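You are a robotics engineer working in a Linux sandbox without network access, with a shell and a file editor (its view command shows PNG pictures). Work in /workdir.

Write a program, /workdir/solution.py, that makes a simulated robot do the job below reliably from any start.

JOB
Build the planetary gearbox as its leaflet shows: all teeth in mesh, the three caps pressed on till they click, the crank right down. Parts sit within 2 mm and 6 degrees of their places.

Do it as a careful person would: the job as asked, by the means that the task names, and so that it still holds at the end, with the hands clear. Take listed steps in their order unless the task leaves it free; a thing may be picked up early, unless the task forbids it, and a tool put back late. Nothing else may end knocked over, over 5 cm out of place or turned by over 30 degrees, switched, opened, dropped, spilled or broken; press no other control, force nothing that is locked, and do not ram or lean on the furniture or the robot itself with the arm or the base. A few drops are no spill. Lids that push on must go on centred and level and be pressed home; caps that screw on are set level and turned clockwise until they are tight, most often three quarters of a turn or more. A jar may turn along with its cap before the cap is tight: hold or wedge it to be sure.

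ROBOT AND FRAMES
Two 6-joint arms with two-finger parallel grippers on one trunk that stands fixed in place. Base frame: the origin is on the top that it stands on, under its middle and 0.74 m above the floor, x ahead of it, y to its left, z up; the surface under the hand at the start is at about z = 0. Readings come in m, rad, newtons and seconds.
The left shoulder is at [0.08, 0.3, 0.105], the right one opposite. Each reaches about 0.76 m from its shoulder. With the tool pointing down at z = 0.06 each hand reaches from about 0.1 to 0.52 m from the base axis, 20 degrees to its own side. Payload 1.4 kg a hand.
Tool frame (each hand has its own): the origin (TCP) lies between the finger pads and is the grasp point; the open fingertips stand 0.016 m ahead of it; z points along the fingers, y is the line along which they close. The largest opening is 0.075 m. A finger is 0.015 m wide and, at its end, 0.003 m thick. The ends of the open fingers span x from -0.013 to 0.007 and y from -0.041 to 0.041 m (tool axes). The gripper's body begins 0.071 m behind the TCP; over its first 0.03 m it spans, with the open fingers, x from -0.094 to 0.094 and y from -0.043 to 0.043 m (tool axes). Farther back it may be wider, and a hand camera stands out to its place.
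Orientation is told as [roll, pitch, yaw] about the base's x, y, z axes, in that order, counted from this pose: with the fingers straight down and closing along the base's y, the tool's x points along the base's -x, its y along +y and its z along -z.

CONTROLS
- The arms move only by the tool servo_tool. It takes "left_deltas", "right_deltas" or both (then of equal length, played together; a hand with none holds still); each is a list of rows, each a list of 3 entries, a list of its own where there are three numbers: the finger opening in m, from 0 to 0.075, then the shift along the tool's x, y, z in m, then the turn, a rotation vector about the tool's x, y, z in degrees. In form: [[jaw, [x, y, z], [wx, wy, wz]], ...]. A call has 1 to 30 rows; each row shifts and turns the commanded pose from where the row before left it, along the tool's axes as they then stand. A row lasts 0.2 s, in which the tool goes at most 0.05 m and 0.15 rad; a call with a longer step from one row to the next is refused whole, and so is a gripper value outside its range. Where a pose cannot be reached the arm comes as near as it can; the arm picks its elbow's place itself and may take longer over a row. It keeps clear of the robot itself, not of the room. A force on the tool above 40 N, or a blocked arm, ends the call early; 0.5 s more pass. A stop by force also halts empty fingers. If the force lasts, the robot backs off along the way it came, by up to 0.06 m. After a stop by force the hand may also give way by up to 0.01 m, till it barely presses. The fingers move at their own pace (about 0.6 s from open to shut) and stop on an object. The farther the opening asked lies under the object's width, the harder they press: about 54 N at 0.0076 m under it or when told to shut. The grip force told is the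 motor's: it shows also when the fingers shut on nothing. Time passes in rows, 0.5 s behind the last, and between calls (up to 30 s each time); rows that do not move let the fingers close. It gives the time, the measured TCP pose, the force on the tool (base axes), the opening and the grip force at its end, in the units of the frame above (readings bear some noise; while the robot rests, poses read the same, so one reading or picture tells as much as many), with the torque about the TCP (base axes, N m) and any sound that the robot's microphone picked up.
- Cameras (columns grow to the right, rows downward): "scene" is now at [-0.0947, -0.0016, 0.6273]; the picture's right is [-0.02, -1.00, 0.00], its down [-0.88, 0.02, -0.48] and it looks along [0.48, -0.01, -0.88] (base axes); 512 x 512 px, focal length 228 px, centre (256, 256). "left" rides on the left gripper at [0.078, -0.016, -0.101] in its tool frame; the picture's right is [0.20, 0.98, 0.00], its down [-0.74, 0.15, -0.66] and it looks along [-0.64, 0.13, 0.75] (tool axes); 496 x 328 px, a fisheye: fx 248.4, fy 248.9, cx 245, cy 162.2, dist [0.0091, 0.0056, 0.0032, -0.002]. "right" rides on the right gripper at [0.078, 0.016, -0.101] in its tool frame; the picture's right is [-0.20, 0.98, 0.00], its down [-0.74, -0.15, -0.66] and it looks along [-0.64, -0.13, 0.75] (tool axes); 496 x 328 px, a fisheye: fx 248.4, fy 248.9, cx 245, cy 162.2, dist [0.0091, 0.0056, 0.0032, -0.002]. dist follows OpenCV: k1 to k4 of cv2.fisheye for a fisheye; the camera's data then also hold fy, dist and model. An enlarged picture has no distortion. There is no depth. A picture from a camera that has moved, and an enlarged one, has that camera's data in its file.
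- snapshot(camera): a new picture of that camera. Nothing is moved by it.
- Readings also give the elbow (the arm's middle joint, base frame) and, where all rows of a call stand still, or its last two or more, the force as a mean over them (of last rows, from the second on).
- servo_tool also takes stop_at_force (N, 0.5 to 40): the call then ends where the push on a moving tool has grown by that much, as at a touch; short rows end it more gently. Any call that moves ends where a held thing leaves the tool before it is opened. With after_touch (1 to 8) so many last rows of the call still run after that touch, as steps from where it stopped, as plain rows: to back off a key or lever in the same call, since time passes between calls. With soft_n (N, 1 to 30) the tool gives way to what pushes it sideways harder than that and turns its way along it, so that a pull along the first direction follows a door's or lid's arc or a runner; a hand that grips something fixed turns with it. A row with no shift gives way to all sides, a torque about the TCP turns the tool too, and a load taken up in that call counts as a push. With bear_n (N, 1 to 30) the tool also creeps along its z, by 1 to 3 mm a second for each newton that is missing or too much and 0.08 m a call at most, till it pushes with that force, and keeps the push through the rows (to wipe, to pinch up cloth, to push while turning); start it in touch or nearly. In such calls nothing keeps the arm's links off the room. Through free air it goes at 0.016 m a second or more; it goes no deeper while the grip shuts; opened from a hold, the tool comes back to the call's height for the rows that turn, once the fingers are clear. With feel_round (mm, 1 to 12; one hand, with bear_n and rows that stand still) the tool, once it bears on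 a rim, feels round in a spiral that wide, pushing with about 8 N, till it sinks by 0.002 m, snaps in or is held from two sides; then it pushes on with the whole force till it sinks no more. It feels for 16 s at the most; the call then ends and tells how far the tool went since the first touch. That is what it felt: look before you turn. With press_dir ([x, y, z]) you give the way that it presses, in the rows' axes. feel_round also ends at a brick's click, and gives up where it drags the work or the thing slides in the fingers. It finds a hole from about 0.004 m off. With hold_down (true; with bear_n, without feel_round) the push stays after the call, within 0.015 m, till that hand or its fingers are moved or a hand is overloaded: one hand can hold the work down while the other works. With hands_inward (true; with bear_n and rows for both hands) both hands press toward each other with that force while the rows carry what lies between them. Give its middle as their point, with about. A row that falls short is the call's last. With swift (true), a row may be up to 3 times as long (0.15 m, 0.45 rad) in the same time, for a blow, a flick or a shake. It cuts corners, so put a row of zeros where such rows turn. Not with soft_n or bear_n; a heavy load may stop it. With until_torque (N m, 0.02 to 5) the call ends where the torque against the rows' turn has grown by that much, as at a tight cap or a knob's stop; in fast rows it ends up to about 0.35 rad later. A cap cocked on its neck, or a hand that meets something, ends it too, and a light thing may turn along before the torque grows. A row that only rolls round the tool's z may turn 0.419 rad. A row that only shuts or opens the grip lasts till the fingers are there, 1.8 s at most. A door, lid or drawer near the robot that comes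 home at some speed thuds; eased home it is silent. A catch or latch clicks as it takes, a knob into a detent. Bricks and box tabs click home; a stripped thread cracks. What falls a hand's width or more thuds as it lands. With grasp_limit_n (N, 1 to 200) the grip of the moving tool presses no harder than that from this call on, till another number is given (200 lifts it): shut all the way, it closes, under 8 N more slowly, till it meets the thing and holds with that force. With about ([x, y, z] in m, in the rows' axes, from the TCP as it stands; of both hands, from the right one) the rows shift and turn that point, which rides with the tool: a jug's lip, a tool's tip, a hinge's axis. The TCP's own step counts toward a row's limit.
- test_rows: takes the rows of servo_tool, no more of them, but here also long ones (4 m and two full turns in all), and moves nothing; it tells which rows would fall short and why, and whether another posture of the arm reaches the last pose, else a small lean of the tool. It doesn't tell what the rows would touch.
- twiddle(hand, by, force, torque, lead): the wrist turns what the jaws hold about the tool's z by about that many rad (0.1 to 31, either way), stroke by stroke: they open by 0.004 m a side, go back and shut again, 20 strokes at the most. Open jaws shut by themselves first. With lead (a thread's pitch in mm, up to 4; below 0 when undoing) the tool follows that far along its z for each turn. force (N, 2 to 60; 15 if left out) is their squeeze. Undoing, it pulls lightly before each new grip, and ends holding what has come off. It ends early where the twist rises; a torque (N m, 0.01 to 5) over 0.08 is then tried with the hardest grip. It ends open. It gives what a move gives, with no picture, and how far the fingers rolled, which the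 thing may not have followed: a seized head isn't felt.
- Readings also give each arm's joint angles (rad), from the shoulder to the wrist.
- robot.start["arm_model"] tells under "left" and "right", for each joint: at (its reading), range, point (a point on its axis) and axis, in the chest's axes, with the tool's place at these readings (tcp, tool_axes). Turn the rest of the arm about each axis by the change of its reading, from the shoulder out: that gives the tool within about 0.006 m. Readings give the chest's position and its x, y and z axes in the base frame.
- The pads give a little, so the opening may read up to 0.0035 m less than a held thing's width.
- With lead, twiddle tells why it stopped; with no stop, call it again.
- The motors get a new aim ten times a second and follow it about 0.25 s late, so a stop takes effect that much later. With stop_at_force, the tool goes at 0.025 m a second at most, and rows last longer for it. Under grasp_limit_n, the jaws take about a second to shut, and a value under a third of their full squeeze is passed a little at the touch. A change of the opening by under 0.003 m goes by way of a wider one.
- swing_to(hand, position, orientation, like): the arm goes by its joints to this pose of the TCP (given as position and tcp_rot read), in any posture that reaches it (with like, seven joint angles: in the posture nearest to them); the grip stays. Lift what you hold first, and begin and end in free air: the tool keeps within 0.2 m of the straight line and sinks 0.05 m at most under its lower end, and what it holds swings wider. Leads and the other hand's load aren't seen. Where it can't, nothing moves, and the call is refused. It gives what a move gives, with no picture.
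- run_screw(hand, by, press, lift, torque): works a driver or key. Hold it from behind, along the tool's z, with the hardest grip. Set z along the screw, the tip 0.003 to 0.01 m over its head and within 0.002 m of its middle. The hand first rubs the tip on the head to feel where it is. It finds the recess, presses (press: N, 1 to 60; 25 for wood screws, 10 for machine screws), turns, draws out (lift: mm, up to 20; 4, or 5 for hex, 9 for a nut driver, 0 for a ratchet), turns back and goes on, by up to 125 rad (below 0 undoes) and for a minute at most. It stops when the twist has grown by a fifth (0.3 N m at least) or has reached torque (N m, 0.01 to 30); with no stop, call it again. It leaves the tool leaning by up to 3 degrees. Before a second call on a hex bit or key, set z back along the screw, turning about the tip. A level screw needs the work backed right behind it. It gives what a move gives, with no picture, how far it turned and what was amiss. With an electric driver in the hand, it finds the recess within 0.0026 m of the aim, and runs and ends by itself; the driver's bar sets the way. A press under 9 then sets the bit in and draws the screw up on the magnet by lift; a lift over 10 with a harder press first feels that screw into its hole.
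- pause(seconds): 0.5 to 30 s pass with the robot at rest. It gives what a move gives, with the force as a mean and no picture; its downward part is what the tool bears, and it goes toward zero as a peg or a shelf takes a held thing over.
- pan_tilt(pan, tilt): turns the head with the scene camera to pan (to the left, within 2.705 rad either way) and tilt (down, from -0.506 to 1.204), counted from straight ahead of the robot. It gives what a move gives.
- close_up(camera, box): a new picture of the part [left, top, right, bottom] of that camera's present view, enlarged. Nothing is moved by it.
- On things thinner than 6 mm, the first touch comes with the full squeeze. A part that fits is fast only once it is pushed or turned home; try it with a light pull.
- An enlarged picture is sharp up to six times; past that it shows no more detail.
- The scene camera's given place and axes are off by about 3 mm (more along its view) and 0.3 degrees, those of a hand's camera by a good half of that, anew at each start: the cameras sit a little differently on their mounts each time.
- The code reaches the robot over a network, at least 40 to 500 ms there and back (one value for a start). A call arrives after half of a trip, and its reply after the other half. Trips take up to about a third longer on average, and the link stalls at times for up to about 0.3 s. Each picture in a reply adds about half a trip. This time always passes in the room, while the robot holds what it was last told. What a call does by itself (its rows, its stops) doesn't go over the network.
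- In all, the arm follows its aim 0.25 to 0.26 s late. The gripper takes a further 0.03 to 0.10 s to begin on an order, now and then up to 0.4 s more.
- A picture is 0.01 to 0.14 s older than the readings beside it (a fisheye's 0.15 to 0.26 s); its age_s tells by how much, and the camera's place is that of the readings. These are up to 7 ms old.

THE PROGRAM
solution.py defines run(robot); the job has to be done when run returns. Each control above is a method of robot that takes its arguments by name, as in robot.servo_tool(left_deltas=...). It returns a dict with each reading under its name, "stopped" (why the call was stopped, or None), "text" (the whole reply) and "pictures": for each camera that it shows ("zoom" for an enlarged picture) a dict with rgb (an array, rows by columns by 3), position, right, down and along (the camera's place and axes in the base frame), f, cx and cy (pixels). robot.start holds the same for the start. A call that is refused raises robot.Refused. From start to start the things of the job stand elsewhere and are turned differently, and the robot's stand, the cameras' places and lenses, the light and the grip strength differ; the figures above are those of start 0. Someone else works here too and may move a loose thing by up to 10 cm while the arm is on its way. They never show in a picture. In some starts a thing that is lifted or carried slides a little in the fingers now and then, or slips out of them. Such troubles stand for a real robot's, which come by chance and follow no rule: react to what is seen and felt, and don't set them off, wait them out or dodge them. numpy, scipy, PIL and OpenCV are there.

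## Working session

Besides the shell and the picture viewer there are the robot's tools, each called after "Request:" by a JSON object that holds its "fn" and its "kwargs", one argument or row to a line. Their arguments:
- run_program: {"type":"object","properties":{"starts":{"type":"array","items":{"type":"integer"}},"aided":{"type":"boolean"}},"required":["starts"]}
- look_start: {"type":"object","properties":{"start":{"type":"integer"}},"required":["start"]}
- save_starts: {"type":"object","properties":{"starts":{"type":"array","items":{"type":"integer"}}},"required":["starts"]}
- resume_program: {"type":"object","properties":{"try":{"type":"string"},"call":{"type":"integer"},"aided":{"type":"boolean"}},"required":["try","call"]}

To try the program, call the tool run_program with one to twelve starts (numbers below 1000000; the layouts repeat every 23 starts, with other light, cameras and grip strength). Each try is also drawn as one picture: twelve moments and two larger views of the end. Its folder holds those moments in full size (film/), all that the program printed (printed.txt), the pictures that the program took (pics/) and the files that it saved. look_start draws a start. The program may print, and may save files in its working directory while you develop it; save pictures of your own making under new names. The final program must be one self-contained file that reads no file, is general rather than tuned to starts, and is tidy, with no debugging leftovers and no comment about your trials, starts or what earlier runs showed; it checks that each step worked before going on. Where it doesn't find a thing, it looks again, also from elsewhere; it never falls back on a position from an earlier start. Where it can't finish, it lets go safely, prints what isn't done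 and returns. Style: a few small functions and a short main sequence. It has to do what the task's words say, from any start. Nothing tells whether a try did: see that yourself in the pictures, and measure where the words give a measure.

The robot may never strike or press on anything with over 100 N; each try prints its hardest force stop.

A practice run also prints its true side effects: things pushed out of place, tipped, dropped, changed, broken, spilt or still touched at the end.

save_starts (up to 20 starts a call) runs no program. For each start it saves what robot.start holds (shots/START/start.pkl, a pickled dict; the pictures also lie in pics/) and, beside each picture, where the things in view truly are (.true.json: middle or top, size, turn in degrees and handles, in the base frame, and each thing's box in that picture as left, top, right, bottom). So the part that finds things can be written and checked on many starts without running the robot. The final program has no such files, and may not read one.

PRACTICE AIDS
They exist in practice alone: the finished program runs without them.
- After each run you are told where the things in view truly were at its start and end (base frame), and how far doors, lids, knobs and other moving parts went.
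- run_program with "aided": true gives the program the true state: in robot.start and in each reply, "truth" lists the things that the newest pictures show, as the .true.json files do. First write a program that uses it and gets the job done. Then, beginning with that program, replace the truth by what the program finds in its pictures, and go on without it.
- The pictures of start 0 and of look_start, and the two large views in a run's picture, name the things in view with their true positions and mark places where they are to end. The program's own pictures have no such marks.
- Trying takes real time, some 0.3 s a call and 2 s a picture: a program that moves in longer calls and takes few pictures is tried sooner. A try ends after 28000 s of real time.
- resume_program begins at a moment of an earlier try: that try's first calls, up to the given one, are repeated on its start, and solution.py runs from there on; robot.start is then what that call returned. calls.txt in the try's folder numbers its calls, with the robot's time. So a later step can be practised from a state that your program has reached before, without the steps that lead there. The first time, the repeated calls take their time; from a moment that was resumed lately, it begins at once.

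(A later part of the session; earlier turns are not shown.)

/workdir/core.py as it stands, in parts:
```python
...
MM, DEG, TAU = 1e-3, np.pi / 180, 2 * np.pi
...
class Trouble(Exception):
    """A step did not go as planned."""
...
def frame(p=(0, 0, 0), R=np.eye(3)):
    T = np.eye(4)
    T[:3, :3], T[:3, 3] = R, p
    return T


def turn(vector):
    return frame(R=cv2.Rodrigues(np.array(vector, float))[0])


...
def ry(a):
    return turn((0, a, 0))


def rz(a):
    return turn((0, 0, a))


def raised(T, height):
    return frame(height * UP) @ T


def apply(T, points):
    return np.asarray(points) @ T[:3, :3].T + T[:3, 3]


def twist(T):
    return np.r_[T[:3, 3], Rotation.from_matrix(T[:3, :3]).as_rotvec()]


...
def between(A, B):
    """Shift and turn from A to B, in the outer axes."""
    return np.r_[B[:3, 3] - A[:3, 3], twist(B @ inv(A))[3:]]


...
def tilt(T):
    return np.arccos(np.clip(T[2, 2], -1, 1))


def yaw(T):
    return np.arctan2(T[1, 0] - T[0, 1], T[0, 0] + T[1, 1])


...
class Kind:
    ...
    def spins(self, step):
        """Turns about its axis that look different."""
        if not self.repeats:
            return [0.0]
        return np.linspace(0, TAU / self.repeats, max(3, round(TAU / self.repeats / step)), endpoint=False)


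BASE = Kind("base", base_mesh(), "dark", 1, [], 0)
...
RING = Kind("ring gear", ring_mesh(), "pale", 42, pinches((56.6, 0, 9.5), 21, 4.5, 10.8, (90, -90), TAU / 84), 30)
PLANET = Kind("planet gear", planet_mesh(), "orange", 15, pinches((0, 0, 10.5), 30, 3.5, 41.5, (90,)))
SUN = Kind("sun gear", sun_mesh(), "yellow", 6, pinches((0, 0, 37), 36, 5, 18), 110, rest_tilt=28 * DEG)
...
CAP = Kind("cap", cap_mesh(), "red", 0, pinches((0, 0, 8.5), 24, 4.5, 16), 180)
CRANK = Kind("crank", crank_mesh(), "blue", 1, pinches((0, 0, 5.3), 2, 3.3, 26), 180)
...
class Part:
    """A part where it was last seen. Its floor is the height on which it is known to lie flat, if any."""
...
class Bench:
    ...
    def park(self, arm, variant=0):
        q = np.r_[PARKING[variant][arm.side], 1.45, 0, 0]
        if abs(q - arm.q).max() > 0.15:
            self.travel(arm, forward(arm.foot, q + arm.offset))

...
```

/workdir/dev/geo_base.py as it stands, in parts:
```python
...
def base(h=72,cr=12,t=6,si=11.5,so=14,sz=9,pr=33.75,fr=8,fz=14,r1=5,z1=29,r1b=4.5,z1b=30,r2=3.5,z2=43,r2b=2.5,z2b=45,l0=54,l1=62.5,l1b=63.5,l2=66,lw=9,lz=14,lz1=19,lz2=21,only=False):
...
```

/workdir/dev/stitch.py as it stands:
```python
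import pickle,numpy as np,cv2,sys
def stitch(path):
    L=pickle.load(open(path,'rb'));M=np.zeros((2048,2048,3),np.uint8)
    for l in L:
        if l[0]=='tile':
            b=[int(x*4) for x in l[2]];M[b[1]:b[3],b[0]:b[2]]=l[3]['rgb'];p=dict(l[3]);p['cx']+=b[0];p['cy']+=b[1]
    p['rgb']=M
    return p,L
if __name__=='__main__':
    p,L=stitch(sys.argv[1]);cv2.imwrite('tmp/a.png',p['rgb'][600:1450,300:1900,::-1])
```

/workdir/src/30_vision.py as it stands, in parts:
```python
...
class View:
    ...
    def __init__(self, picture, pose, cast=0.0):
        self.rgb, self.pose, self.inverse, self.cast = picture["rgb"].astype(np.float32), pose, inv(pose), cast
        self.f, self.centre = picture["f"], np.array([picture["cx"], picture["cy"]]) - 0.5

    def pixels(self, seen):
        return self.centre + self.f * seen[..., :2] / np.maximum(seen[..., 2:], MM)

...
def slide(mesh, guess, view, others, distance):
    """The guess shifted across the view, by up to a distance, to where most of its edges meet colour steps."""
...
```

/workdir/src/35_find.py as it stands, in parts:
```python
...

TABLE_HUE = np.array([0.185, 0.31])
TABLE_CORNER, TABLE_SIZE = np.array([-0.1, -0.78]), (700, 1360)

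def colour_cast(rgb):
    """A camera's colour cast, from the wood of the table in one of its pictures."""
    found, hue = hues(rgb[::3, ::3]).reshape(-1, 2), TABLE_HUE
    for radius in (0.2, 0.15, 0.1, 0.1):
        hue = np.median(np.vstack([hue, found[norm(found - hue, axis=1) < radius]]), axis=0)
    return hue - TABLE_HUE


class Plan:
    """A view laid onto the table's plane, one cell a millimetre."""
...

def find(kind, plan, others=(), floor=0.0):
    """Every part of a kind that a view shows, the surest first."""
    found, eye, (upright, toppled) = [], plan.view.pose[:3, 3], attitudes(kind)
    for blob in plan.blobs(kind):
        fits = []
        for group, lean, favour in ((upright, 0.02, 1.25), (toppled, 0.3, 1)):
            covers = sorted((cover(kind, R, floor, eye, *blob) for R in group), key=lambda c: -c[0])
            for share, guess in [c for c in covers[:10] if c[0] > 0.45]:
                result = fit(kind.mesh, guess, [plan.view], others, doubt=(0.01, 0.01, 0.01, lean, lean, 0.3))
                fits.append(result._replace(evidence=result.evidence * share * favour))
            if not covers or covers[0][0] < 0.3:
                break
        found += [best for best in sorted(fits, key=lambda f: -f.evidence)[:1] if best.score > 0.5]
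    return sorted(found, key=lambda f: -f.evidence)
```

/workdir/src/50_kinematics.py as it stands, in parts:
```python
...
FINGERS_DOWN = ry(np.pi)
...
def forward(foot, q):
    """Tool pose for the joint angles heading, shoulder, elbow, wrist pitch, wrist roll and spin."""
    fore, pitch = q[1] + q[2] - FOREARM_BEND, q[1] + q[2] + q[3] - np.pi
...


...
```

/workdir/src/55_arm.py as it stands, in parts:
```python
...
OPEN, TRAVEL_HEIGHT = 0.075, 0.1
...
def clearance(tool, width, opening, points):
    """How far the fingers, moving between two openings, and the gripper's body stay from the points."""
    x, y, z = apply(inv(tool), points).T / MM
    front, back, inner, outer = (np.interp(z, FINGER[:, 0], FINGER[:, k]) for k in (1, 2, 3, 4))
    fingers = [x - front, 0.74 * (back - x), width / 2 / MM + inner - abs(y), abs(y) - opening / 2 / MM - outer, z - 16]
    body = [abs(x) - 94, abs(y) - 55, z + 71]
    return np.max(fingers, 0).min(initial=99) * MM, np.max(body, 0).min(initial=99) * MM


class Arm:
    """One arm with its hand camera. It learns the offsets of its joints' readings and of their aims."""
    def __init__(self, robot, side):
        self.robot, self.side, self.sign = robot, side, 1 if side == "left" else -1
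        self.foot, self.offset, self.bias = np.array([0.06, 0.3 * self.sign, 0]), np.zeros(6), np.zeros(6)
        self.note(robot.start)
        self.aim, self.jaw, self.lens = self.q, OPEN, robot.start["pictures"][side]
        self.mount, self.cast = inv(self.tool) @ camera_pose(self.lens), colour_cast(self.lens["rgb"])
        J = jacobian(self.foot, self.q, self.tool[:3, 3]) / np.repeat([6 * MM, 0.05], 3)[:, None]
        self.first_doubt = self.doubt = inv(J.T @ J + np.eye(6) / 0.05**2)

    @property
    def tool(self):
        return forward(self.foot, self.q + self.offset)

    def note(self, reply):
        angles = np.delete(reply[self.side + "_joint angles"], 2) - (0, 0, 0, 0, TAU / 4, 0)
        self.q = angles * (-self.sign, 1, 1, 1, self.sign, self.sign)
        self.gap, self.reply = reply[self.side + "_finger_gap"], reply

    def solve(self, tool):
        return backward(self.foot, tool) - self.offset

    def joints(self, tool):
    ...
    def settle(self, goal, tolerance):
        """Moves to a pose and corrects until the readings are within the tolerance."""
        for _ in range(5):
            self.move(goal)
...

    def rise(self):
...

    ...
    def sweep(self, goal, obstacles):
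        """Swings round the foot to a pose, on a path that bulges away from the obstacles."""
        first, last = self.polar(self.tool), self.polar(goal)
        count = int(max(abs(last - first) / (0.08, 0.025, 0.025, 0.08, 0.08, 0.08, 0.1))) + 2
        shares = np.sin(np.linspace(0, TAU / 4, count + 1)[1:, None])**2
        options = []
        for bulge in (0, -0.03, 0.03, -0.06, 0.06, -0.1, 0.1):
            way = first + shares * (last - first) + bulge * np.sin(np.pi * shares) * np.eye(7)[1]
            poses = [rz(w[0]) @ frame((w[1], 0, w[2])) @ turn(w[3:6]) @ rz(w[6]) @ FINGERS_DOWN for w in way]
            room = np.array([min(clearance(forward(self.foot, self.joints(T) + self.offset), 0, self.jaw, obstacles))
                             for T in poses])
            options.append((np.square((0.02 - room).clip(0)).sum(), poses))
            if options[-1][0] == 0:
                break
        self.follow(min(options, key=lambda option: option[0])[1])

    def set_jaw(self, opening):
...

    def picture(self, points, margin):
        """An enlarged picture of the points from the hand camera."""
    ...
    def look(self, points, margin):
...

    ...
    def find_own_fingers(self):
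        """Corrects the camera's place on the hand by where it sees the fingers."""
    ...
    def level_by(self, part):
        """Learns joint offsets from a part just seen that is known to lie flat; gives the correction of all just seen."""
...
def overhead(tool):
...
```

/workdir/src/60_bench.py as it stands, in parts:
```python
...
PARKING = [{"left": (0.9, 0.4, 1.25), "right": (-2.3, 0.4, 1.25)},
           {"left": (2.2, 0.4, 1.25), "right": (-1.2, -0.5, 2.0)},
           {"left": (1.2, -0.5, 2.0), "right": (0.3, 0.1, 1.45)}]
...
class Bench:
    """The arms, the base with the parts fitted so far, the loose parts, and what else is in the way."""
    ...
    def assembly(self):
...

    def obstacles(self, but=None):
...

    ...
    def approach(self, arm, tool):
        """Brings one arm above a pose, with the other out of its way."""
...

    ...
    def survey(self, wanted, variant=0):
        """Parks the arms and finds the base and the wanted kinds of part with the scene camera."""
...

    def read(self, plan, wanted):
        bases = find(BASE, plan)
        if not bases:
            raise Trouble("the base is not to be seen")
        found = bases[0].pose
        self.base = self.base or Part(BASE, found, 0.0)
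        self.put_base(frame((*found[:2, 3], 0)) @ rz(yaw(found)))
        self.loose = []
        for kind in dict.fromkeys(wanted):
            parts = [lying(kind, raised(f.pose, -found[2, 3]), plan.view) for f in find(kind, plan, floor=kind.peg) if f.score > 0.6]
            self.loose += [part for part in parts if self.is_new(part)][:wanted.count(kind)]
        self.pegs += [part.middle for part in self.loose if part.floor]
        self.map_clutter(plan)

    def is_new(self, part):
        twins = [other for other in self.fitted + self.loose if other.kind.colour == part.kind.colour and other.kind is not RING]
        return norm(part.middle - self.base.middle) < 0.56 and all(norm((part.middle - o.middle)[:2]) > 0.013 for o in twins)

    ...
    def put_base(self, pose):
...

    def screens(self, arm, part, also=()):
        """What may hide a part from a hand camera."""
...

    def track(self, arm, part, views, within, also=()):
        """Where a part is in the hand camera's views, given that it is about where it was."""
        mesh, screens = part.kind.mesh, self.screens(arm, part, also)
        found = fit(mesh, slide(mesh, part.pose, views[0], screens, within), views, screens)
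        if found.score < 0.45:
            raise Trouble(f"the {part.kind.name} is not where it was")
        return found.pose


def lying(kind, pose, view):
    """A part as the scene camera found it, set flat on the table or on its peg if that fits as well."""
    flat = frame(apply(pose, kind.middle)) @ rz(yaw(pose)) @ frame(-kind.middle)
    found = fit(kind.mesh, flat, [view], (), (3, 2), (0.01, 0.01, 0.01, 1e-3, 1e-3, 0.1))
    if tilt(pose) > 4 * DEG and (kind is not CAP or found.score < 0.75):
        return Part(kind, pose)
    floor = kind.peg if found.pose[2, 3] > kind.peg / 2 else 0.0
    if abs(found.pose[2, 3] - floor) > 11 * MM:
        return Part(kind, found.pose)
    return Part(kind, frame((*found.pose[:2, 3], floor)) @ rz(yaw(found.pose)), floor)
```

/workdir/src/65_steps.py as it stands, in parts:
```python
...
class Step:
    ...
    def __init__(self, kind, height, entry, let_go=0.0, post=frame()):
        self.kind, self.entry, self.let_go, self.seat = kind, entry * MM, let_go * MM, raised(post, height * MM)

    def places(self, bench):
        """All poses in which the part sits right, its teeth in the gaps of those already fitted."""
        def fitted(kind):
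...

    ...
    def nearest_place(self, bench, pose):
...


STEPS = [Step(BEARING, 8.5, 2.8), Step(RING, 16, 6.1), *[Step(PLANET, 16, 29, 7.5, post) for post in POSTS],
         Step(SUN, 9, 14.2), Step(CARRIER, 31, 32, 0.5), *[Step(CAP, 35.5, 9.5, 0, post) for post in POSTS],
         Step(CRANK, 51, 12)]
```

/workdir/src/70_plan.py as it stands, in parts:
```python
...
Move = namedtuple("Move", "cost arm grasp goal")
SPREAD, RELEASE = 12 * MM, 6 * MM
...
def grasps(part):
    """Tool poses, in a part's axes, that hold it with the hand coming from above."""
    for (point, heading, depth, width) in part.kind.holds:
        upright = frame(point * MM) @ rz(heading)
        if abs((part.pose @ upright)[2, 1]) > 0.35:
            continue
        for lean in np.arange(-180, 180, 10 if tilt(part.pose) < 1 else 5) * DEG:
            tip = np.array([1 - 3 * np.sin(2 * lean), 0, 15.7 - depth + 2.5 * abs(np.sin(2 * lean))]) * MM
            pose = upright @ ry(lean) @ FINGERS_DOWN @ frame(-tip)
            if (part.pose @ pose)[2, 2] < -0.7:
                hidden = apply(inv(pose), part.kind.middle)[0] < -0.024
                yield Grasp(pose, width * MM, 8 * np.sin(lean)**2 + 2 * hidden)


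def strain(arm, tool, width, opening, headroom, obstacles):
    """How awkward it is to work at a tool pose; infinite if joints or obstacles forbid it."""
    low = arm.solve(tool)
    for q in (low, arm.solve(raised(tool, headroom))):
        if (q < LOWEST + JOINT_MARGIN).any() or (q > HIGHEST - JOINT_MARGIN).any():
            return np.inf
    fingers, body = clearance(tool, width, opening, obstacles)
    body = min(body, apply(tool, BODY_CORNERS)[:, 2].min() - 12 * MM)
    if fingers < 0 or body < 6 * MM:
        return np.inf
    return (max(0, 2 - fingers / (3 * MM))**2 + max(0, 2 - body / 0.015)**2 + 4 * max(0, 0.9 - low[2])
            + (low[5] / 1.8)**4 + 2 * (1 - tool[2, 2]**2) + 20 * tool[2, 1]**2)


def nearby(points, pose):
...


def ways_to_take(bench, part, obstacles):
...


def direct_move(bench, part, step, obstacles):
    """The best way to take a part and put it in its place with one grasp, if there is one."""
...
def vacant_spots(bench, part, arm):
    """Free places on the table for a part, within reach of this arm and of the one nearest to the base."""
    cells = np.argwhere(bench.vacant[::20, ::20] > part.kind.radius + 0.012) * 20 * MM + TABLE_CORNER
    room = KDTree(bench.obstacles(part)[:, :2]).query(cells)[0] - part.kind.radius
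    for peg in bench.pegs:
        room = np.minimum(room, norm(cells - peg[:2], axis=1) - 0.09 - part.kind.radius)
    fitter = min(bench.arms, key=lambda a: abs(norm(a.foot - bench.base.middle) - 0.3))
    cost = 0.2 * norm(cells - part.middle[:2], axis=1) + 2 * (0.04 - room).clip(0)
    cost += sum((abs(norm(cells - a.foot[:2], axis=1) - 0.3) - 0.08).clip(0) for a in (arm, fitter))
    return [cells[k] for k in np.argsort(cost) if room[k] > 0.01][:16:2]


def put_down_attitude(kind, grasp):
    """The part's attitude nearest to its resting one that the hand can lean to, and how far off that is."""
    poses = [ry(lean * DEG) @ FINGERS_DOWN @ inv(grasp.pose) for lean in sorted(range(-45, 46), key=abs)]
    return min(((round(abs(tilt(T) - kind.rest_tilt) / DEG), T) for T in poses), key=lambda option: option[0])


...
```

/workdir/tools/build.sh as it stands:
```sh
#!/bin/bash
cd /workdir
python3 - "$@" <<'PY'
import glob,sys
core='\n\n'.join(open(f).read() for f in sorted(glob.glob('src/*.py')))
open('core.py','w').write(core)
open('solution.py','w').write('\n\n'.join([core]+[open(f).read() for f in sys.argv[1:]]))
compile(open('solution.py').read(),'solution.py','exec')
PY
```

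```bash
cd /workdir && python3 - <<'E'
s=open('src/70_plan.py').read()
s=s.replace("8 * np.sin(lean)**2 + 2 * hidden","100 * (np.sin(lean) / depth)**2 + 2 * hidden")
s=s.replace("[:, 2].min() - 12 * MM)","[:, 2].min() - 3 * MM)")
s=s[:s.index('def put_down_attitude')]+'''def ways_to_right(bench, part, obstacles):
    """Ways to take a part, each with an attitude that the hand can lean it to and in which it falls upright."""
    ways = []
    for move in ways_to_take(bench, part, obstacles):
        poses = [ry(lean * DEG) @ FINGERS_DOWN @ inv(move.grasp.pose) for lean in range(-50, 51, 2)]
        amiss = abs(np.array([tilt(T) for T in poses]) - part.kind.rest_tilt) / DEG
        best = np.argmin(amiss + 0.6 * (abs(np.arange(-50, 51, 2)) / 40)**10)
        if amiss[best] < (10 if part.kind.rest_tilt else 30) or tilt(part.pose) > 135 * DEG:
            ways.append((move._replace(cost=move.cost + amiss[best]), poses[best]))
    return sorted(ways, key=lambda way: way[0].cost)


def detour_move(bench, part, step):
    """The best way to put a part down elsewhere, or more upright, so that it can be taken anew."""
    kind, points, moves = part.kind, bench.obstacles(part), []
    righting = ways_to_right(bench, part, points)
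    ways = righting or [(move, part.pose) for move in ways_to_take(bench, part, points)]
    for arm in bench.arms:
        for spot in vacant_spots(bench, part, arm):
            near = nearby(points, frame((*spot, 0)))
            for (cost, _, grasp, _), attitude in [way for way in ways if way[0].arm is arm][:4]:
                foot = np.r_[apply(attitude, kind.middle)[:2], apply(attitude, kind.mesh.vertices)[:, 2].min()]
                for goal in (frame((*spot, 0)) @ rz(k * TAU / 12) @ frame(-foot) @ attitude for k in range(12)):
                    down = strain(arm, goal @ grasp.pose, grasp.width, grasp.width + SPREAD, 0.012, near)
                    moves += [Move(cost + down, arm, grasp, goal)] * bool(down < np.inf)
    if not moves:
        raise Trouble(f"no way to take the {kind.name}")
    moves.sort(key=lambda move: move.cost)
    for k in np.unique(np.geomspace(1, len(moves), 20).astype(int)) - 1:
        after = Part(kind, moves[k].goal)
        if direct_move(bench, after, step, points) if righting else ways_to_right(bench, after, points):
            return moves[k]
    return moves[0]
'''
s=s.replace("""    for peg in bench.pegs:
        room = np.minimum(room, norm(cells - peg[:2], axis=1) - 0.09 - part.kind.radius)
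""","""    for peg in bench.pegs:
        room = np.minimum(room, norm(cells - peg[:2], axis=1) - 0.1 - part.kind.radius)
""")
open('src/70_plan.py','w').write(s)
s=open('src/55_arm.py').read()
s=s.replace("- outer, z - 16]","- outer,\n               6 * (z - 15.7)]")
s=s.replace('colour_cast(self.lens["rgb"])','colour_cast(self.lens["rgb"], SHADED_WOOD)')
open('src/55_arm.py','w').write(s)
s=open('src/35_find.py').read()
s=s.replace("TABLE_HUE = np.array([0.185, 0.31])","LIT_WOOD, SHADED_WOOD = np.array([0.185, 0.31]), np.array([0.22, 0.37])").replace("def colour_cast(rgb):","def colour_cast(rgb, wood=LIT_WOOD):").replace("TABLE_HUE","wood")
s=s.replace("""def find(kind, plan, others=(), floor=0.0):""","""def find(kind, plan, others=(), floor=0.0):""")
open('src/35_find.py','w').write(s)
s=open('src/60_bench.py').read()
s=s.replace("""        found = bases[0].pose
        self.base =""","""        found, untouched = bases[0].pose, not self.fitted
        self.base =""").replace("""            parts = [lying(kind, raised(f.pose, -found[2, 3]), plan.view) for f in find(kind, plan, floor=kind.peg) if f.score > 0.6]
""","""            parts = [Part(kind, raised(f.pose, -found[2, 3])) for f in find(kind, plan, floor=kind.peg) if f.score > 0.6]
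            for part in parts if untouched else ():
                lay_flat(part, plan.view)
""")
s=s[:s.index('def lying')]+'''def lay_flat(part, view):
    """Sets a part that the scene camera saw about level exactly onto the table or its peg."""
    kind, eye = part.kind, view.pose[:3, 3]
    if tilt(part.pose) < 6 * DEG or kind is CAP:
        part.floor = kind.peg if part.pose[2, 3] > kind.peg / 2 else 0.0
        middle = eye + (part.middle - eye) * (part.floor + kind.middle[2] - eye[2]) / (part.middle[2] - eye[2])
        part.pose = frame(middle) @ rz(yaw(part.pose)) @ frame(-kind.middle)
'''
open('src/60_bench.py','w').write(s)
E
cat > src/80_skills.py <<'E'
# ---------------------------------------------------------------- taking a part

def best_move(bench, part, step):
    return direct_move(bench, part, step, bench.obstacles(part)) or detour_move(bench, part, step)


def spot(bench, arm, part):
    """Finds a loose part under the hand."""
    for margin in (0.025, 0.12):
        plan = Plan(arm.look(part.points, margin))
        found = [Part(part.kind, f.pose) for f in find(part.kind, plan, bench.screens(arm, part), part.points[:, 2].min())]
        found = [new for new in found if bench.is_new(new, part)]
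        if found:
            new = min(found, key=lambda new: norm(new.middle - part.middle))
            part.floor = part.floor if norm(new.middle - part.middle) < 0.03 else None
            part.pose = new.pose
            if part.floor is not None:
                part.pose = arm.level_by(part) @ part.pose
            return
    bench.loose.remove(part)
    raise Trouble(f"the {part.kind.name} is gone")


def go_to(bench, part, step):
    """Brings the best arm above a part and gives the move, planned on what its hand camera sees."""
    move = best_move(bench, part, step)
    for _ in range(4):
        arm = move.arm
        arm.jaw = OPEN
        bench.approach(arm, part.pose @ move.grasp.pose)
        spot(bench, arm, part)
        move = best_move(bench, part, step)
        way = between(arm.tool, overhead(part.pose @ move.grasp.pose))
        if move.arm is arm and norm(way[:2]) < 0.04 and abs(way[5]) < 0.6:
            return move
    raise Trouble(f"no hand gets above the {part.kind.name}")


def take(bench, arm, part, grasp):
    """Steers the open fingers round a part, grips it and lifts it."""
    arm.jaw = grasp.width + SPREAD
    above = part.points[:, 2].max() - (part.pose @ grasp.pose)[2, 3] + 0.022
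    for height, tolerance in ((above, 2.5 * MM), (0, max(0.9 * MM, 0.05 * part.kind.radius))):
        for _ in range(4):
            arm.settle(raised(part.pose @ grasp.pose, height), 0.7 * tolerance)
            part.pose = bench.track(arm, part, [arm.look(part.points, 8 * MM)], 8 * MM)
            if norm(between(arm.tool, raised(part.pose @ grasp.pose, height))[:3]) < min(tolerance, height + 1.2 * MM):
                break
    part.floor = None
    arm.set_jaw(grasp.width - 8 * MM)
    hold = Hold(bench, arm, part, grasp)
    arm.move(raised(arm.tool, 0.014), 4 * MM, free=False)
    arm.rise()
    return hold


class Hold:
    """A part in a hand."""

    def __init__(self, bench, arm, part, grasp):
        self.bench, self.arm, self.part, self.width, self.in_hand = bench, arm, part, grasp.width, inv(grasp.pose)
        self.check()

    def check(self):
        self.part.pose = self.arm.tool @ self.in_hand
        if self.arm.gap < self.width - 5.5 * MM:
            raise Trouble(f"the {self.part.kind.name} is not in the hand")

    def tool_for(self, pose):
        return pose @ inv(self.in_hand)

    def see_part(self, view):
        self.part.pose = self.bench.track(self.arm, self.part, [view], 6 * MM)
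        self.in_hand = inv(self.arm.tool) @ self.part.pose

    def see_both(self, within=6 * MM):
        """Measures the part in the hand and the base under it."""
        self.check()
        views = [self.arm.look(self.bench.base.points, 5 * MM), self.arm.look(self.part.points, 10 * MM)]
        self.see_part(views[1])
        self.bench.see_base(self.arm, views, within, [self.part])
        self.check()
        return views

    def let_go(self, opening):
        self.arm.set_jaw(self.width + opening)
        self.arm.move(raised(self.arm.tool, 0.012), 5 * MM, free=False)


# ---------------------------------------------------------------- putting it in its place

def put_down(hold, goal):
    """Sets the held part on the table, to be taken anew."""
    arm = hold.arm
    hold.bench.approach(arm, hold.tool_for(goal))
    hold.check()
    hold.see_part(arm.look(hold.part.points, 10 * MM))
    arm.move(hold.tool_for(raised(goal, 8 * MM)))
    arm.move(hold.tool_for(raised(goal, -2 * MM)), 2 * MM, free=False)
    hold.check()
    hold.let_go(SPREAD)


def line_up(hold, step, goal):
    """Brings the held part just above its place, square and in step with the teeth; gives the place on the base."""
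    bench, arm = hold.bench, hold.arm
    bench.approach(arm, hold.tool_for(goal))
    place = inv(bench.base.pose) @ goal
    hold.see_both(0.025)
    arm.move(hold.tool_for(raised(bench.base.pose @ place, step.entry + 0.012)))
    views = hold.see_both()
    bench.see_fitted(arm, views, step.meets, [hold.part])
    place = inv(bench.base.pose) @ step.nearest_place(bench, bench.base.pose @ place)
    for _ in range(6):
        arm.settle(hold.tool_for(bench.base.pose @ raised(place, step.entry + 2.5 * MM)), 0.6 * MM)
        hold.see_both()
        miss = twist(inv(bench.base.pose @ place) @ hold.part.pose)
        note("hover", miss, arm)
        if norm(miss[:2]) < 0.6 * MM and norm(miss[3:]) < 1.2 * DEG:
            break
    return place


def lower(hold, step, place):
    """Lowers the held part into its place in short steps, correcting its course after each."""
    bench, arm, stuck = hold.bench, hold.arm, 0
    height = (inv(bench.base.pose @ place) @ hold.part.pose)[2, 3]
    while height > step.let_go + 0.7 * MM and stuck < 4:
        aim = max(height - (4 + 2 * stuck) * MM, step.let_go - (1 + 3 * stuck) * MM)
        arm.move(hold.tool_for(bench.base.pose @ raised(place, aim)), 2 * MM, free=False)
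        hold.see_both()
        before, height = height, (inv(bench.base.pose @ place) @ hold.part.pose)[2, 3]
        note("lower", twist(inv(bench.base.pose @ place) @ hold.part.pose), arm)
        stuck = stuck + 1 if before - height < 0.8 * MM else 0


def inspect(bench, arm, part, step):
    """Whether a part that was let go sits in its place."""
    arm.jaw = OPEN
    arm.move(raised(arm.tool, part.points[:, 2].max() + 0.022 - arm.tool[2, 3]))
    views = [arm.look(bench.base.points, 5 * MM), arm.look(part.points, 14 * MM)]
    bench.see_base(arm, views, 6 * MM, [part])
    part.pose = bench.track(arm, part, views[1:], 8 * MM)
    miss = twist(inv(step.nearest_place(bench, part.pose)) @ part.pose)
    note("sits", miss, arm)
    return norm(miss[:2]) < 1.5 * MM and abs(miss[2]) < 1.3 * MM and norm(miss[3:5]) < 3.5 * DEG


def attempt(bench, step, wanted):
    """One go at a step; true if its part now sits in its place."""
    part = bench.loose_part(step.kind, wanted)
    direct, (_, arm, grasp, goal) = None, go_to(bench, part, step)
    hold = take(bench, arm, part, grasp)
    if norm(goal[:2, 3] - bench.base.pose[:2, 3]) > 0.05:
        put_down(hold, goal)
        return False
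    lower(hold, step, line_up(hold, step, goal))
    hold.let_go(RELEASE)
    if not inspect(bench, arm, part, step):
        return False
    bench.loose.remove(part)
    bench.fitted.append(part)
    return True
E
python3 - <<'E'
s=open('/workdir/src/60_bench.py').read()
s=s.replace("""    def is_new(self, part):
        twins = [other for other in self.fitted + self.loose if other.kind.colour == part.kind.colour and other.kind is not RING]
""","""    def loose_part(self, kind, wanted):
        \"\"\"The part of a kind that is nearest to the base; if none is known, the table is searched.\"\"\"
        for variant in range(len(PARKING) + 1):
            parts = [part for part in self.loose if part.kind is kind]
            if parts:
                return min(parts, key=lambda part: norm(part.middle - self.base.middle))
            if variant < len(PARKING):
                self.survey(wanted, variant)
        raise Trouble(f"no {kind.name} is to be seen")

    def is_new(self, part, but=None):
        twins = [o for o in self.fitted + self.loose if o.kind.colour == part.kind.colour and o.kind is not RING and o is not but]
""")
s=s.replace("""        return found.pose

""","""        return found.pose

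    def see_base(self, arm, views, within, also=()):
        self.put_base(slide(BASE.mesh, self.base.pose, views[0], self.screens(arm, self.base, also), within))
        self.put_base(self.track(arm, self.base, views, 4 * MM, also))
        correction = arm.level_by(self.base)
        self.put_base(correction @ self.base.pose)
        for view in views:
            view.pose = correction @ view.pose

    def see_fitted(self, arm, views, kind, also=()):
        for part in self.fitted:
            if part.kind is kind:
                fits = [fit(kind.mesh, part.pose @ rz(a), views, self.screens(arm, part, also), (6, 3, 2)) for a in kind.spins(10 * DEG)]
                part.pose = max(fits, key=lambda f: f.score).pose

""")
open('/workdir/src/60_bench.py','w').write(s)
s=open('/workdir/src/30_vision.py').read()
s=s.replace("self.rgb, self.pose, self.inverse, self.cast = picture[\"rgb\"].astype(np.float32), pose, inv(pose), cast","self.rgb, self.pose, self.cast = picture[\"rgb\"].astype(np.float32), pose, cast")
s=s.replace("    def pixels(self, seen):","    @property\n    def inverse(self):\n        return inv(self.pose)\n\n    def pixels(self, seen):")
open('/workdir/src/30_vision.py','w').write(s)
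s=open('/workdir/src/65_steps.py').read()
s=s.replace("raised(post, height * MM)\n","raised(post, height * MM)\n        self.meets = {PLANET: RING, SUN: PLANET, CRANK: SUN}.get(kind)\n")
open('/workdir/src/65_steps.py','w').write(s)
E
cat > dev/log.py <<'E'
import pickle, time, traceback
np.set_printoptions(precision=1, suppress=True, linewidth=200, floatmode='fixed')
DEV = dict(n=0, step='', log=open('looks.pkl', 'wb'), txt=open('dev.txt', 'w'))
def say(*a):
    print(*a, file=DEV['txt'], flush=True)
def note(tag, miss, arm):
    r = arm.reply
    say('  ', tag, '#%d' % DEV['n'], miss[:3] * 1e3, miss[3:] / DEG, 'F', np.array(r[arm.side + '_wrist_force']), 'lag', np.round((arm.aim - arm.q - arm.bias) * 1e3).astype(int), 'gap %.1f' % (arm.gap * 1e3), 's %.2f %.2f' % (DEV.get('spart', 0), DEV.get('sbase', 0)))
_track = Bench.track
def track(self, arm, part, views, within, also=()):
    DEV['n'] += 1; guess = part.pose; pose = None
    try:
        pose = _track(self, arm, part, views, within, also)
        return pose
    finally:
        DEV['sbase' if part.kind is BASE else 'spart'] = DEV['score']
        pickle.dump(dict(n=DEV['n'], step=DEV['step'], kind=part.kind.name, guess=guess, pose=pose, score=DEV['score'], gap=arm.gap, tool=arm.tool, q=arm.q, side=arm.side,
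            views=[(cv2.imencode('.png', v.rgb.astype(np.uint8))[1], v.f, v.centre, v.pose, v.cast) for v in views],
            others=[(o.kind.name, o.pose) for o in [*also, *self.assembly()] if o is not part]), DEV['log']); DEV['log'].flush()
Bench.track = track
_fit = fit
def fit(*a, **k):
    r = _fit(*a, **k); DEV['score'] = r.score
    return r
_note = Arm.note
def armnote(self, reply):
    _note(self, reply)
    d = norm(forward(self.foot, self.q)[:3, 3] - reply[self.side + '_position'])
    if d > 2e-3: say('FK mismatch', d)
    extra = {k: v for k, v in reply.items() if not k.startswith(('left', 'right', 'chest', 'head', 'text', 'time', 'truth', 'pictures', 'arm_model')) and v}
    if extra: say('   t%.0f' % reply['time'], extra)
Arm.note = armnote
_take = take
def take(bench, arm, part, grasp):
    say('  take', arm.side, part.pose[:3, 3] * 1e3, 'tilt %.0f lean %.0f' % (tilt(part.pose) / DEG, 180 - tilt(grasp.pose) / DEG), 'off', arm.offset / DEG, 'bias', arm.bias * 1e3, 't%.0f cpu%.0f' % (arm.reply['time'], time.process_time()))
    return _take(bench, arm, part, grasp)
E
cat > dev/run1.py <<'E'
def run(robot):
    bench = Bench(robot)
    for arm in bench.arms:
        say('fingers', arm.find_own_fingers())
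    for k, step in enumerate(STEPS):
        DEV['step'] = k
        for tries in range(3):
            say(k, step.kind.name)
            try:
                if attempt(bench, step, [s.kind for s in STEPS[k:]]):
                    break
            except Trouble as e:
                say('TROUBLE', e)
                return
        else:
            return
E
tools/build.sh dev/log.py dev/run1.py
```

```text
(no output)
```

Request:
{"fn": "run_program", "kwargs": {
  "starts": [1,6],
  "aided": true
}}

```text
start 1: the program crashed; ended at 13 s after 5 calls; force stops 0; side effects: none; picture: runs/012_start1/film.png
truly, at the start (base frame, m): gearbox base middle [0.163, 0.026, 0.023], turned -141.0 degrees; red-sealed bearing middle [0.241, -0.19, 0.022], turned -70.0 degrees; ring gear middle [0.389, 0.295, 0.007], turned 170.0 degrees; planet gear middle [0.306, 0.146, 0.007], turned -101.0 degrees; planet gear middle [0.135, 0.204, 0.007], turned -135.0 degrees; planet gear middle [0.25, 0.326, 0.007], turned 32.0 degrees; sun gear middle [0.153, -0.187, 0.027], turned 149.0 degrees; three-armed carrier middle [0.377, -0.176, 0.022], turned -62.0 degrees; crank middle [0.313, 0.032, 0.017], turned -44.0 degrees; post cap middle [0.442, 0.165, 0.007], turned -170.0 degrees; post cap middle [0.457, -0.016, 0.007], turned 87.0 degrees; post cap middle [0.413, -0.043, 0.007], turned -125.0 degrees; gearbox parts board middle [0.326, -0.196, 0.012], turned -70.0 degrees; thumb nut middle [0.33, 0.425, 0.015], turned -90.0 degrees; thumb nut middle [0.33, 0.485, 0.015], turned -90.0 degrees; reject tray middle [0.22, 0.435, 0.013], turned -90.0 degrees
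truly, at the end (base frame, m): gearbox base middle [0.163, 0.026, 0.023], turned -141.0 degrees; red-sealed bearing middle [0.241, -0.19, 0.022], turned -70.0 degrees; ring gear middle [0.389, 0.295, 0.007], turned 170.0 degrees; planet gear middle [0.306, 0.146, 0.007], turned -101.0 degrees; planet gear middle [0.135, 0.204, 0.007], turned -135.0 degrees; planet gear middle [0.25, 0.326, 0.007], turned 32.0 degrees; sun gear middle [0.153, -0.187, 0.027], turned 149.0 degrees; three-armed carrier middle [0.377, -0.176, 0.022], turned -62.0 degrees; crank middle [0.313, 0.032, 0.017], turned -44.0 degrees; post cap middle [0.442, 0.165, 0.007], turned -170.0 degrees; post cap middle [0.457, -0.016, 0.007], turned 87.0 degrees; post cap middle [0.413, -0.043, 0.007], turned -125.0 degrees; black-sealed bearing middle [0.005, -0.453, 0.022], turned -90.0 degrees; black-sealed bearing middle [0.06, -0.453, 0.022], turned -90.0 degrees; black-sealed bearing middle [0.005, -0.517, 0.022], turned -90.0 degrees; black-sealed bearing middle [0.06, -0.517, 0.022], turned -90.0 degrees
Traceback (most recent call last):
  File "solution.py", line 1195, in run
    if attempt(bench, step, [s.kind for s in STEPS[k:]]):
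       ~~~~~~~^^^^^^^^^^^^^^^^^^^^^^^^^^^^^^^^^^^^^^^^^^
  File "solution.py", line 1133, in attempt
    part = bench.loose_part(step.kind, wanted)
  File "solution.py", line 766, in loose_part
    self.survey(wanted, variant)
    ~~~~~~~~~~~^^^^^^^^^^^^^^^^^
  File "solution.py", line 740, in survey
    self.park(arm, variant)
    ~~~~~~~~~^^^^^^^^^^^^^^
  File "solution.py", line 718, in park
    self.travel(arm, forward(arm.foot, q + arm.offset))
    ~~~~~~~~~~~^^^^^^^^^^^^^^^^^^^^^^^^^^^^^^^^^^^^^^^^
  File "solution.py", line 713, in travel
    arm.sweep(goal, points[points[:, 2] > 0.065])
    ~~~~~~~~~^^^^^^^^^^^^^^^^^^^^^^^^^^^^^^^^^^^^
  File "solution.py", line 630, in sweep
    self.follow(min(options, key=lambda option: option[0])[1])
    ~~~~~~~~~~~^^^^^^^^^^^^^^^^^^^^^^^^^^^^^^^^^^^^^^^^^^^^^^^
  File "solution.py", line 590, in follow
    self.play([*(path + self.bias + way * lag), path[-1] + self.bias + way[-1] * lag])
    ~~~~~~~~~^^^^^^^^^^^^^^^^^^^^^^^^^^^^^^^^^^^^^^^^^^^^^^^^^^^^^^^^^^^^^^^^^^^^^^^^^
  File "solution.py", line 580, in play
    self.note(self.robot.servo_tool(**{self.side + "_deltas": rows[k:k + 30]}, **options))
              ~~~~~~~~~~~~~~~~~~~~~^^^^^^^^^^^^^^^^^^^^^^^^^^^^^^^^^^^^^^^^^^^^^^^^^^^^^^
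Refused: row 9 steps farther than a row can; nothing moved

start 6: the program crashed; ended at 12 s after 5 calls; force stops 0; side effects: none; picture: runs/012_start6/film.png
truly, at the start (base frame, m): gearbox base middle [0.303, -0.224, 0.023], turned -84.0 degrees; red-sealed bearing middle [0.231, -0.427, 0.022], turned -85.0 degrees; ring gear middle [0.384, -0.032, 0.007], turned -84.0 degrees; planet gear middle [0.169, -0.211, 0.007], turned 107.0 degrees; planet gear middle [0.213, -0.056, 0.007], turned -18.0 degrees; planet gear middle [0.101, -0.091, 0.007], turned 9.0 degrees; sun gear middle [0.155, -0.485, 0.027], turned -27.0 degrees; three-armed carrier middle [0.366, -0.447, 0.022], turned -77.0 degrees; crank middle [0.471, -0.374, 0.017], turned -84.0 degrees; post cap middle [0.456, -0.125, 0.007], turned 172.0 degrees; post cap middle [0.423, -0.208, 0.007], turned 68.0 degrees; post cap middle [0.415, -0.157, 0.007], turned -86.0 degrees; slatted cowl middle [0.36, 0.285, 0.01], turned -90.0 degrees; cooling fan middle [0.345, 0.385, 0.005], turned -90.0 degrees; printhead leaflet middle [0.559, 0.31, 0.133], turned -90.0 degrees; thumb nut middle [0.33, 0.185, 0.015], turned -90.0 degrees
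truly, at the end (base frame, m): gearbox base middle [0.303, -0.224, 0.023], turned -84.0 degrees; red-sealed bearing middle [0.231, -0.427, 0.022], turned -85.0 degrees; ring gear middle [0.384, -0.032, 0.007], turned -84.0 degrees; planet gear middle [0.169, -0.211, 0.007], turned 107.0 degrees; planet gear middle [0.213, -0.056, 0.007], turned -18.0 degrees; planet gear middle [0.101, -0.091, 0.007], turned 9.0 degrees; sun gear middle [0.155, -0.485, 0.027], turned -27.0 degrees; three-armed carrier middle [0.366, -0.447, 0.022], turned -77.0 degrees; crank middle [0.471, -0.374, 0.017], turned -84.0 degrees; post cap middle [0.423, -0.208, 0.007], turned 68.0 degrees; reject tray middle [0.22, 0.135, 0.013], turned -90.0 degrees; thumb nut middle [0.33, 0.185, 0.015], turned -90.0 degrees; slatted cowl middle [0.36, 0.285, 0.01], turned -90.0 degrees; burnt hotend middle [0.232, 0.452, 0.024], turned -90.0 degrees; thumb nut middle [0.33, 0.125, 0.015], turned -90.0 degrees; cooling fan middle [0.345, 0.385, 0.005], turned -90.0 degrees
Traceback (most recent call last):
  File "solution.py", line 1195, in run
    if attempt(bench, step, [s.kind for s in STEPS[k:]]):
       ~~~~~~~^^^^^^^^^^^^^^^^^^^^^^^^^^^^^^^^^^^^^^^^^^
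  File "solution.py", line 1133, in attempt
    part = bench.loose_part(step.kind, wanted)
  File "solution.py", line 766, in loose_part
    self.survey(wanted, variant)
    ~~~~~~~~~~~^^^^^^^^^^^^^^^^^
  File "solution.py", line 740, in survey
    self.park(arm, variant)
    ~~~~~~~~~^^^^^^^^^^^^^^
  File "solution.py", line 718, in park
    self.travel(arm, forward(arm.foot, q + arm.offset))
    ~~~~~~~~~~~^^^^^^^^^^^^^^^^^^^^^^^^^^^^^^^^^^^^^^^^
  File "solution.py", line 713, in travel
    arm.sweep(goal, points[points[:, 2] > 0.065])
    ~~~~~~~~~^^^^^^^^^^^^^^^^^^^^^^^^^^^^^^^^^^^^
  File "solution.py", line 630, in sweep
    self.follow(min(options, key=lambda option: option[0])[1])
    ~~~~~~~~~~~^^^^^^^^^^^^^^^^^^^^^^^^^^^^^^^^^^^^^^^^^^^^^^^
  File "solution.py", line 590, in follow
    self.play([*(path + self.bias + way * lag), path[-1] + self.bias + way[-1] * lag])
    ~~~~~~~~~^^^^^^^^^^^^^^^^^^^^^^^^^^^^^^^^^^^^^^^^^^^^^^^^^^^^^^^^^^^^^^^^^^^^^^^^^
  File "solution.py", line 580, in play
    self.note(self.robot.servo_tool(**{self.side + "_deltas": rows[k:k + 30]}, **options))
              ~~~~~~~~~~~~~~~~~~~~~^^^^^^^^^^^^^^^^^^^^^^^^^^^^^^^^^^^^^^^^^^^^^^^^^^^^^^
Refused: row 9 steps farther than a row can; nothing moved
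```

```bash
cd /workdir; cat runs/012_start*/dev.txt | cut -c1-200
```

```text
fingers True
fingers True
0 bearing
fingers True
fingers True
0 bearing
```

```bash
cd /workdir && wc -l src/*; cat runs/012_start1/calls.txt | cut -c1-200; cat > dev/t6.py <<'E'
from common import *
class R:
    def servo_tool(s,**k):
        rows=list(k.values())[0];print([(round(norm(r[1]),3),round(norm(r[2])*DEG,3)) for r in rows].__repr__().replace('np.float64',''));return dict(s.start,stopped=None)
r=R();r.start=pickle.load(open(f'shots/1/start.pkl','rb'));b=Bench(r)
b.park(b.arms[1])
E
python3 dev/t6.py
```

```text
   80 src/10_geometry.py
  155 src/20_meshes.py
   52 src/25_kinds.py
  100 src/30_vision.py
   83 src/35_find.py
   36 src/50_kinematics.py
  159 src/55_arm.py
  147 src/60_bench.py
   41 src/65_steps.py
  109 src/70_plan.py
  163 src/80_skills.py
 1125 total
1 0.2 s close_up
2 0.8 s close_up
3 5.9 s servo_tool
4 12.9 s servo_tool
[((0.042), (0.008)), ((0.043), (0.007)), ((0.044), (0.007)), ((0.045), (0.007)), ((0.046), (0.008)), ((0.047), (0.008)), ((0.047), (0.008)), ((0.007), (0.025)), ((0.011), (0.031)), ((0.021), (0.053)), ((0.02), (0.057)), ((0.024), (0.066)), ((0.028), (0.076)), ((0.032), (0.085)), ((0.035), (0.094)), ((0.039), (0.101)), ((0.042), (0.095)), ((0.044), (0.112)), ((0.024), (0.058)), ((0.023), (0.058)), ((0.024), (0.059)), ((0.023), (0.059)), ((0.025), (0.06)), ((0.023), (0.06)), ((0.024), (0.06)), ((0.023), (0.06)), ((0.023), (0.059)), ((0.022), (0.059)), ((0.044), (0.116)), ((0.023), (0.056))]
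[((0.024), (0.056)), ((0.043), (0.107)), ((0.035), (0.059)), ((0.025), (0.063)), ((0.023), (0.038)), ((0.02), (0.026)), ((0.017), (0.012)), ((0.014), (0.006)), ((0.15), (0.567)), ((0.151), (0.567)), ((0.151), (0.567)), ((0.152), (0.567)), ((0.152), (0.567)), ((0.153), (0.567)), ((0.153), (0.567)), ((0.154), (0.567)), ((0.155), (0.567)), ((0.008), (0.001)), ((0.005), (0.001)), ((0.002), (0.011)), ((0.0), (0.0))]
```

```bash
cd /workdir && python3 - <<'E'
s=open('src/55_arm.py').read()
s=s.replace("""            poses = [rz(w[0]) @ frame((w[1], 0, w[2])) @ turn(w[3:6]) @ rz(w[6]) @ FINGERS_DOWN for w in way]
""","""            poses = [frame(self.foot) @ rz(w[0]) @ frame((w[1], 0, w[2])) @ turn(w[3:6]) @ rz(w[6]) @ FINGERS_DOWN
                     for w in way]
""")
open('src/55_arm.py','w').write(s)
E
cat >> dev/run1.py <<'E'
_run = run
def run(robot):
    try: _run(robot)
    except Exception: say(traceback.format_exc()[-900:])
E
tools/build.sh dev/log.py dev/run1.py; python3 dev/t6.py | tr -d '() ' | cut -c1-400
```

```text
[0.004,0.01,0.007,0.019,0.011,0.031,0.015,0.043,0.019,0.054,0.022,0.065,0.026,0.075,0.029,0.085,0.032,0.093,0.034,0.101,0.036,0.107,0.038,0.112,0.04,0.116,0.04,0.119,0.041,0.12,0.041,0.12,0.04,0.119,0.04,0.116,0.038,0.112,0.036,0.107,0.034,0.101,0.032,0.094,0.029,0.085,0.026,0.076,0.022,0.066,0.019,0.055,0.015,0.044,0.011,0.032,0.006,0.019,0.003,0.009]
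[0.0,0.0]
```

Request:
{"fn": "run_program", "kwargs": {
  "starts": [1,6],
  "aided": true
}}

```text
start 1: the program ran to its end; ended at 307 s after 239 calls; force stops 0; side effects: roller base was pushed out of place; roller leaflet was pushed out of place; roller cheek0 was pushed out of place; roller post was pushed out of place; picture: runs/013_start1/film.png
truly, at the start (base frame, m): gearbox base middle [0.163, 0.026, 0.023], turned -141.0 degrees; red-sealed bearing middle [0.241, -0.19, 0.022], turned -70.0 degrees; ring gear middle [0.389, 0.295, 0.007], turned 170.0 degrees; planet gear middle [0.306, 0.146, 0.007], turned -101.0 degrees; planet gear middle [0.135, 0.204, 0.007], turned -135.0 degrees; planet gear middle [0.25, 0.326, 0.007], turned 32.0 degrees; sun gear middle [0.153, -0.187, 0.027], turned 149.0 degrees; three-armed carrier middle [0.377, -0.176, 0.022], turned -62.0 degrees; crank middle [0.313, 0.032, 0.017], turned -44.0 degrees; post cap middle [0.442, 0.165, 0.007], turned -170.0 degrees; post cap middle [0.457, -0.016, 0.007], turned 87.0 degrees; post cap middle [0.413, -0.043, 0.007], turned -125.0 degrees; gearbox parts board middle [0.326, -0.196, 0.012], turned -70.0 degrees; thumb nut middle [0.33, 0.425, 0.015], turned -90.0 degrees; thumb nut middle [0.33, 0.485, 0.015], turned -90.0 degrees; reject tray middle [0.22, 0.435, 0.013], turned -90.0 degrees
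truly, at the end (base frame, m): gearbox base middle [0.163, 0.026, 0.023], turned -141.0 degrees; red-sealed bearing middle [0.163, 0.026, 0.013], turned -45.0 degrees; ring gear middle [0.389, 0.295, 0.007], turned 170.0 degrees; planet gear middle [0.306, 0.146, 0.007], turned -101.0 degrees; planet gear middle [0.135, 0.204, 0.007], turned -135.0 degrees; planet gear middle [0.25, 0.326, 0.007], turned 32.0 degrees; sun gear middle [0.153, -0.187, 0.027], turned 149.0 degrees; three-armed carrier middle [0.377, -0.176, 0.022], turned -62.0 degrees; crank middle [0.313, 0.032, 0.017], turned -44.0 degrees; post cap middle [0.442, 0.165, 0.007], turned -170.0 degrees; post cap middle [0.457, -0.016, 0.007], turned 87.0 degrees; post cap middle [0.413, -0.043, 0.007], turned -125.0 degrees; thumb nut middle [0.33, 0.425, 0.015], turned -90.0 degrees; thumb nut middle [0.33, 0.485, 0.015], turned -90.0 degrees; reject tray middle [0.22, 0.435, 0.013], turned -90.0 degrees; black-sealed bearing middle [0.005, -0.517, 0.022], turned -90.0 degrees

start 6: the program ran to its end; ended at 32 s after 19 calls; force stops 0; side effects: none; picture: runs/013_start6/film.png
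truly, at the start (base frame, m): gearbox base middle [0.303, -0.224, 0.023], turned -84.0 degrees; red-sealed bearing middle [0.231, -0.427, 0.022], turned -85.0 degrees; ring gear middle [0.384, -0.032, 0.007], turned -84.0 degrees; planet gear middle [0.169, -0.211, 0.007], turned 107.0 degrees; planet gear middle [0.213, -0.056, 0.007], turned -18.0 degrees; planet gear middle [0.101, -0.091, 0.007], turned 9.0 degrees; sun gear middle [0.155, -0.485, 0.027], turned -27.0 degrees; three-armed carrier middle [0.366, -0.447, 0.022], turned -77.0 degrees; crank middle [0.471, -0.374, 0.017], turned -84.0 degrees; post cap middle [0.456, -0.125, 0.007], turned 172.0 degrees; post cap middle [0.423, -0.208, 0.007], turned 68.0 degrees; post cap middle [0.415, -0.157, 0.007], turned -86.0 degrees; slatted cowl middle [0.36, 0.285, 0.01], turned -90.0 degrees; cooling fan middle [0.345, 0.385, 0.005], turned -90.0 degrees; printhead leaflet middle [0.559, 0.31, 0.133], turned -90.0 degrees; thumb nut middle [0.33, 0.185, 0.015], turned -90.0 degrees
truly, at the end (base frame, m): gearbox base middle [0.303, -0.224, 0.023], turned -84.0 degrees; red-sealed bearing middle [0.231, -0.427, 0.022], turned -85.0 degrees; ring gear middle [0.384, -0.032, 0.007], turned -84.0 degrees; planet gear middle [0.169, -0.211, 0.007], turned 107.0 degrees; planet gear middle [0.213, -0.056, 0.007], turned -18.0 degrees; planet gear middle [0.101, -0.091, 0.007], turned 9.0 degrees; sun gear middle [0.155, -0.485, 0.027], turned -27.0 degrees; three-armed carrier middle [0.366, -0.447, 0.022], turned -77.0 degrees; crank middle [0.471, -0.374, 0.017], turned -84.0 degrees; post cap middle [0.423, -0.208, 0.007], turned 68.0 degrees; post cap middle [0.415, -0.157, 0.007], turned -86.0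 degrees; gearbox parts board middle [0.312, -0.454, 0.012], turned -85.0 degrees; new hotend middle [0.232, 0.508, 0.024], turned -90.0 degrees; hotend rest middle [0.225, 0.48, 0.012], turned -90.0 degrees; burnt hotend middle [0.232, 0.452, 0.024], turned -90.0 degrees; hotend clamp middle [0.34, 0.47, 0.007], turned -90.0 degrees
```

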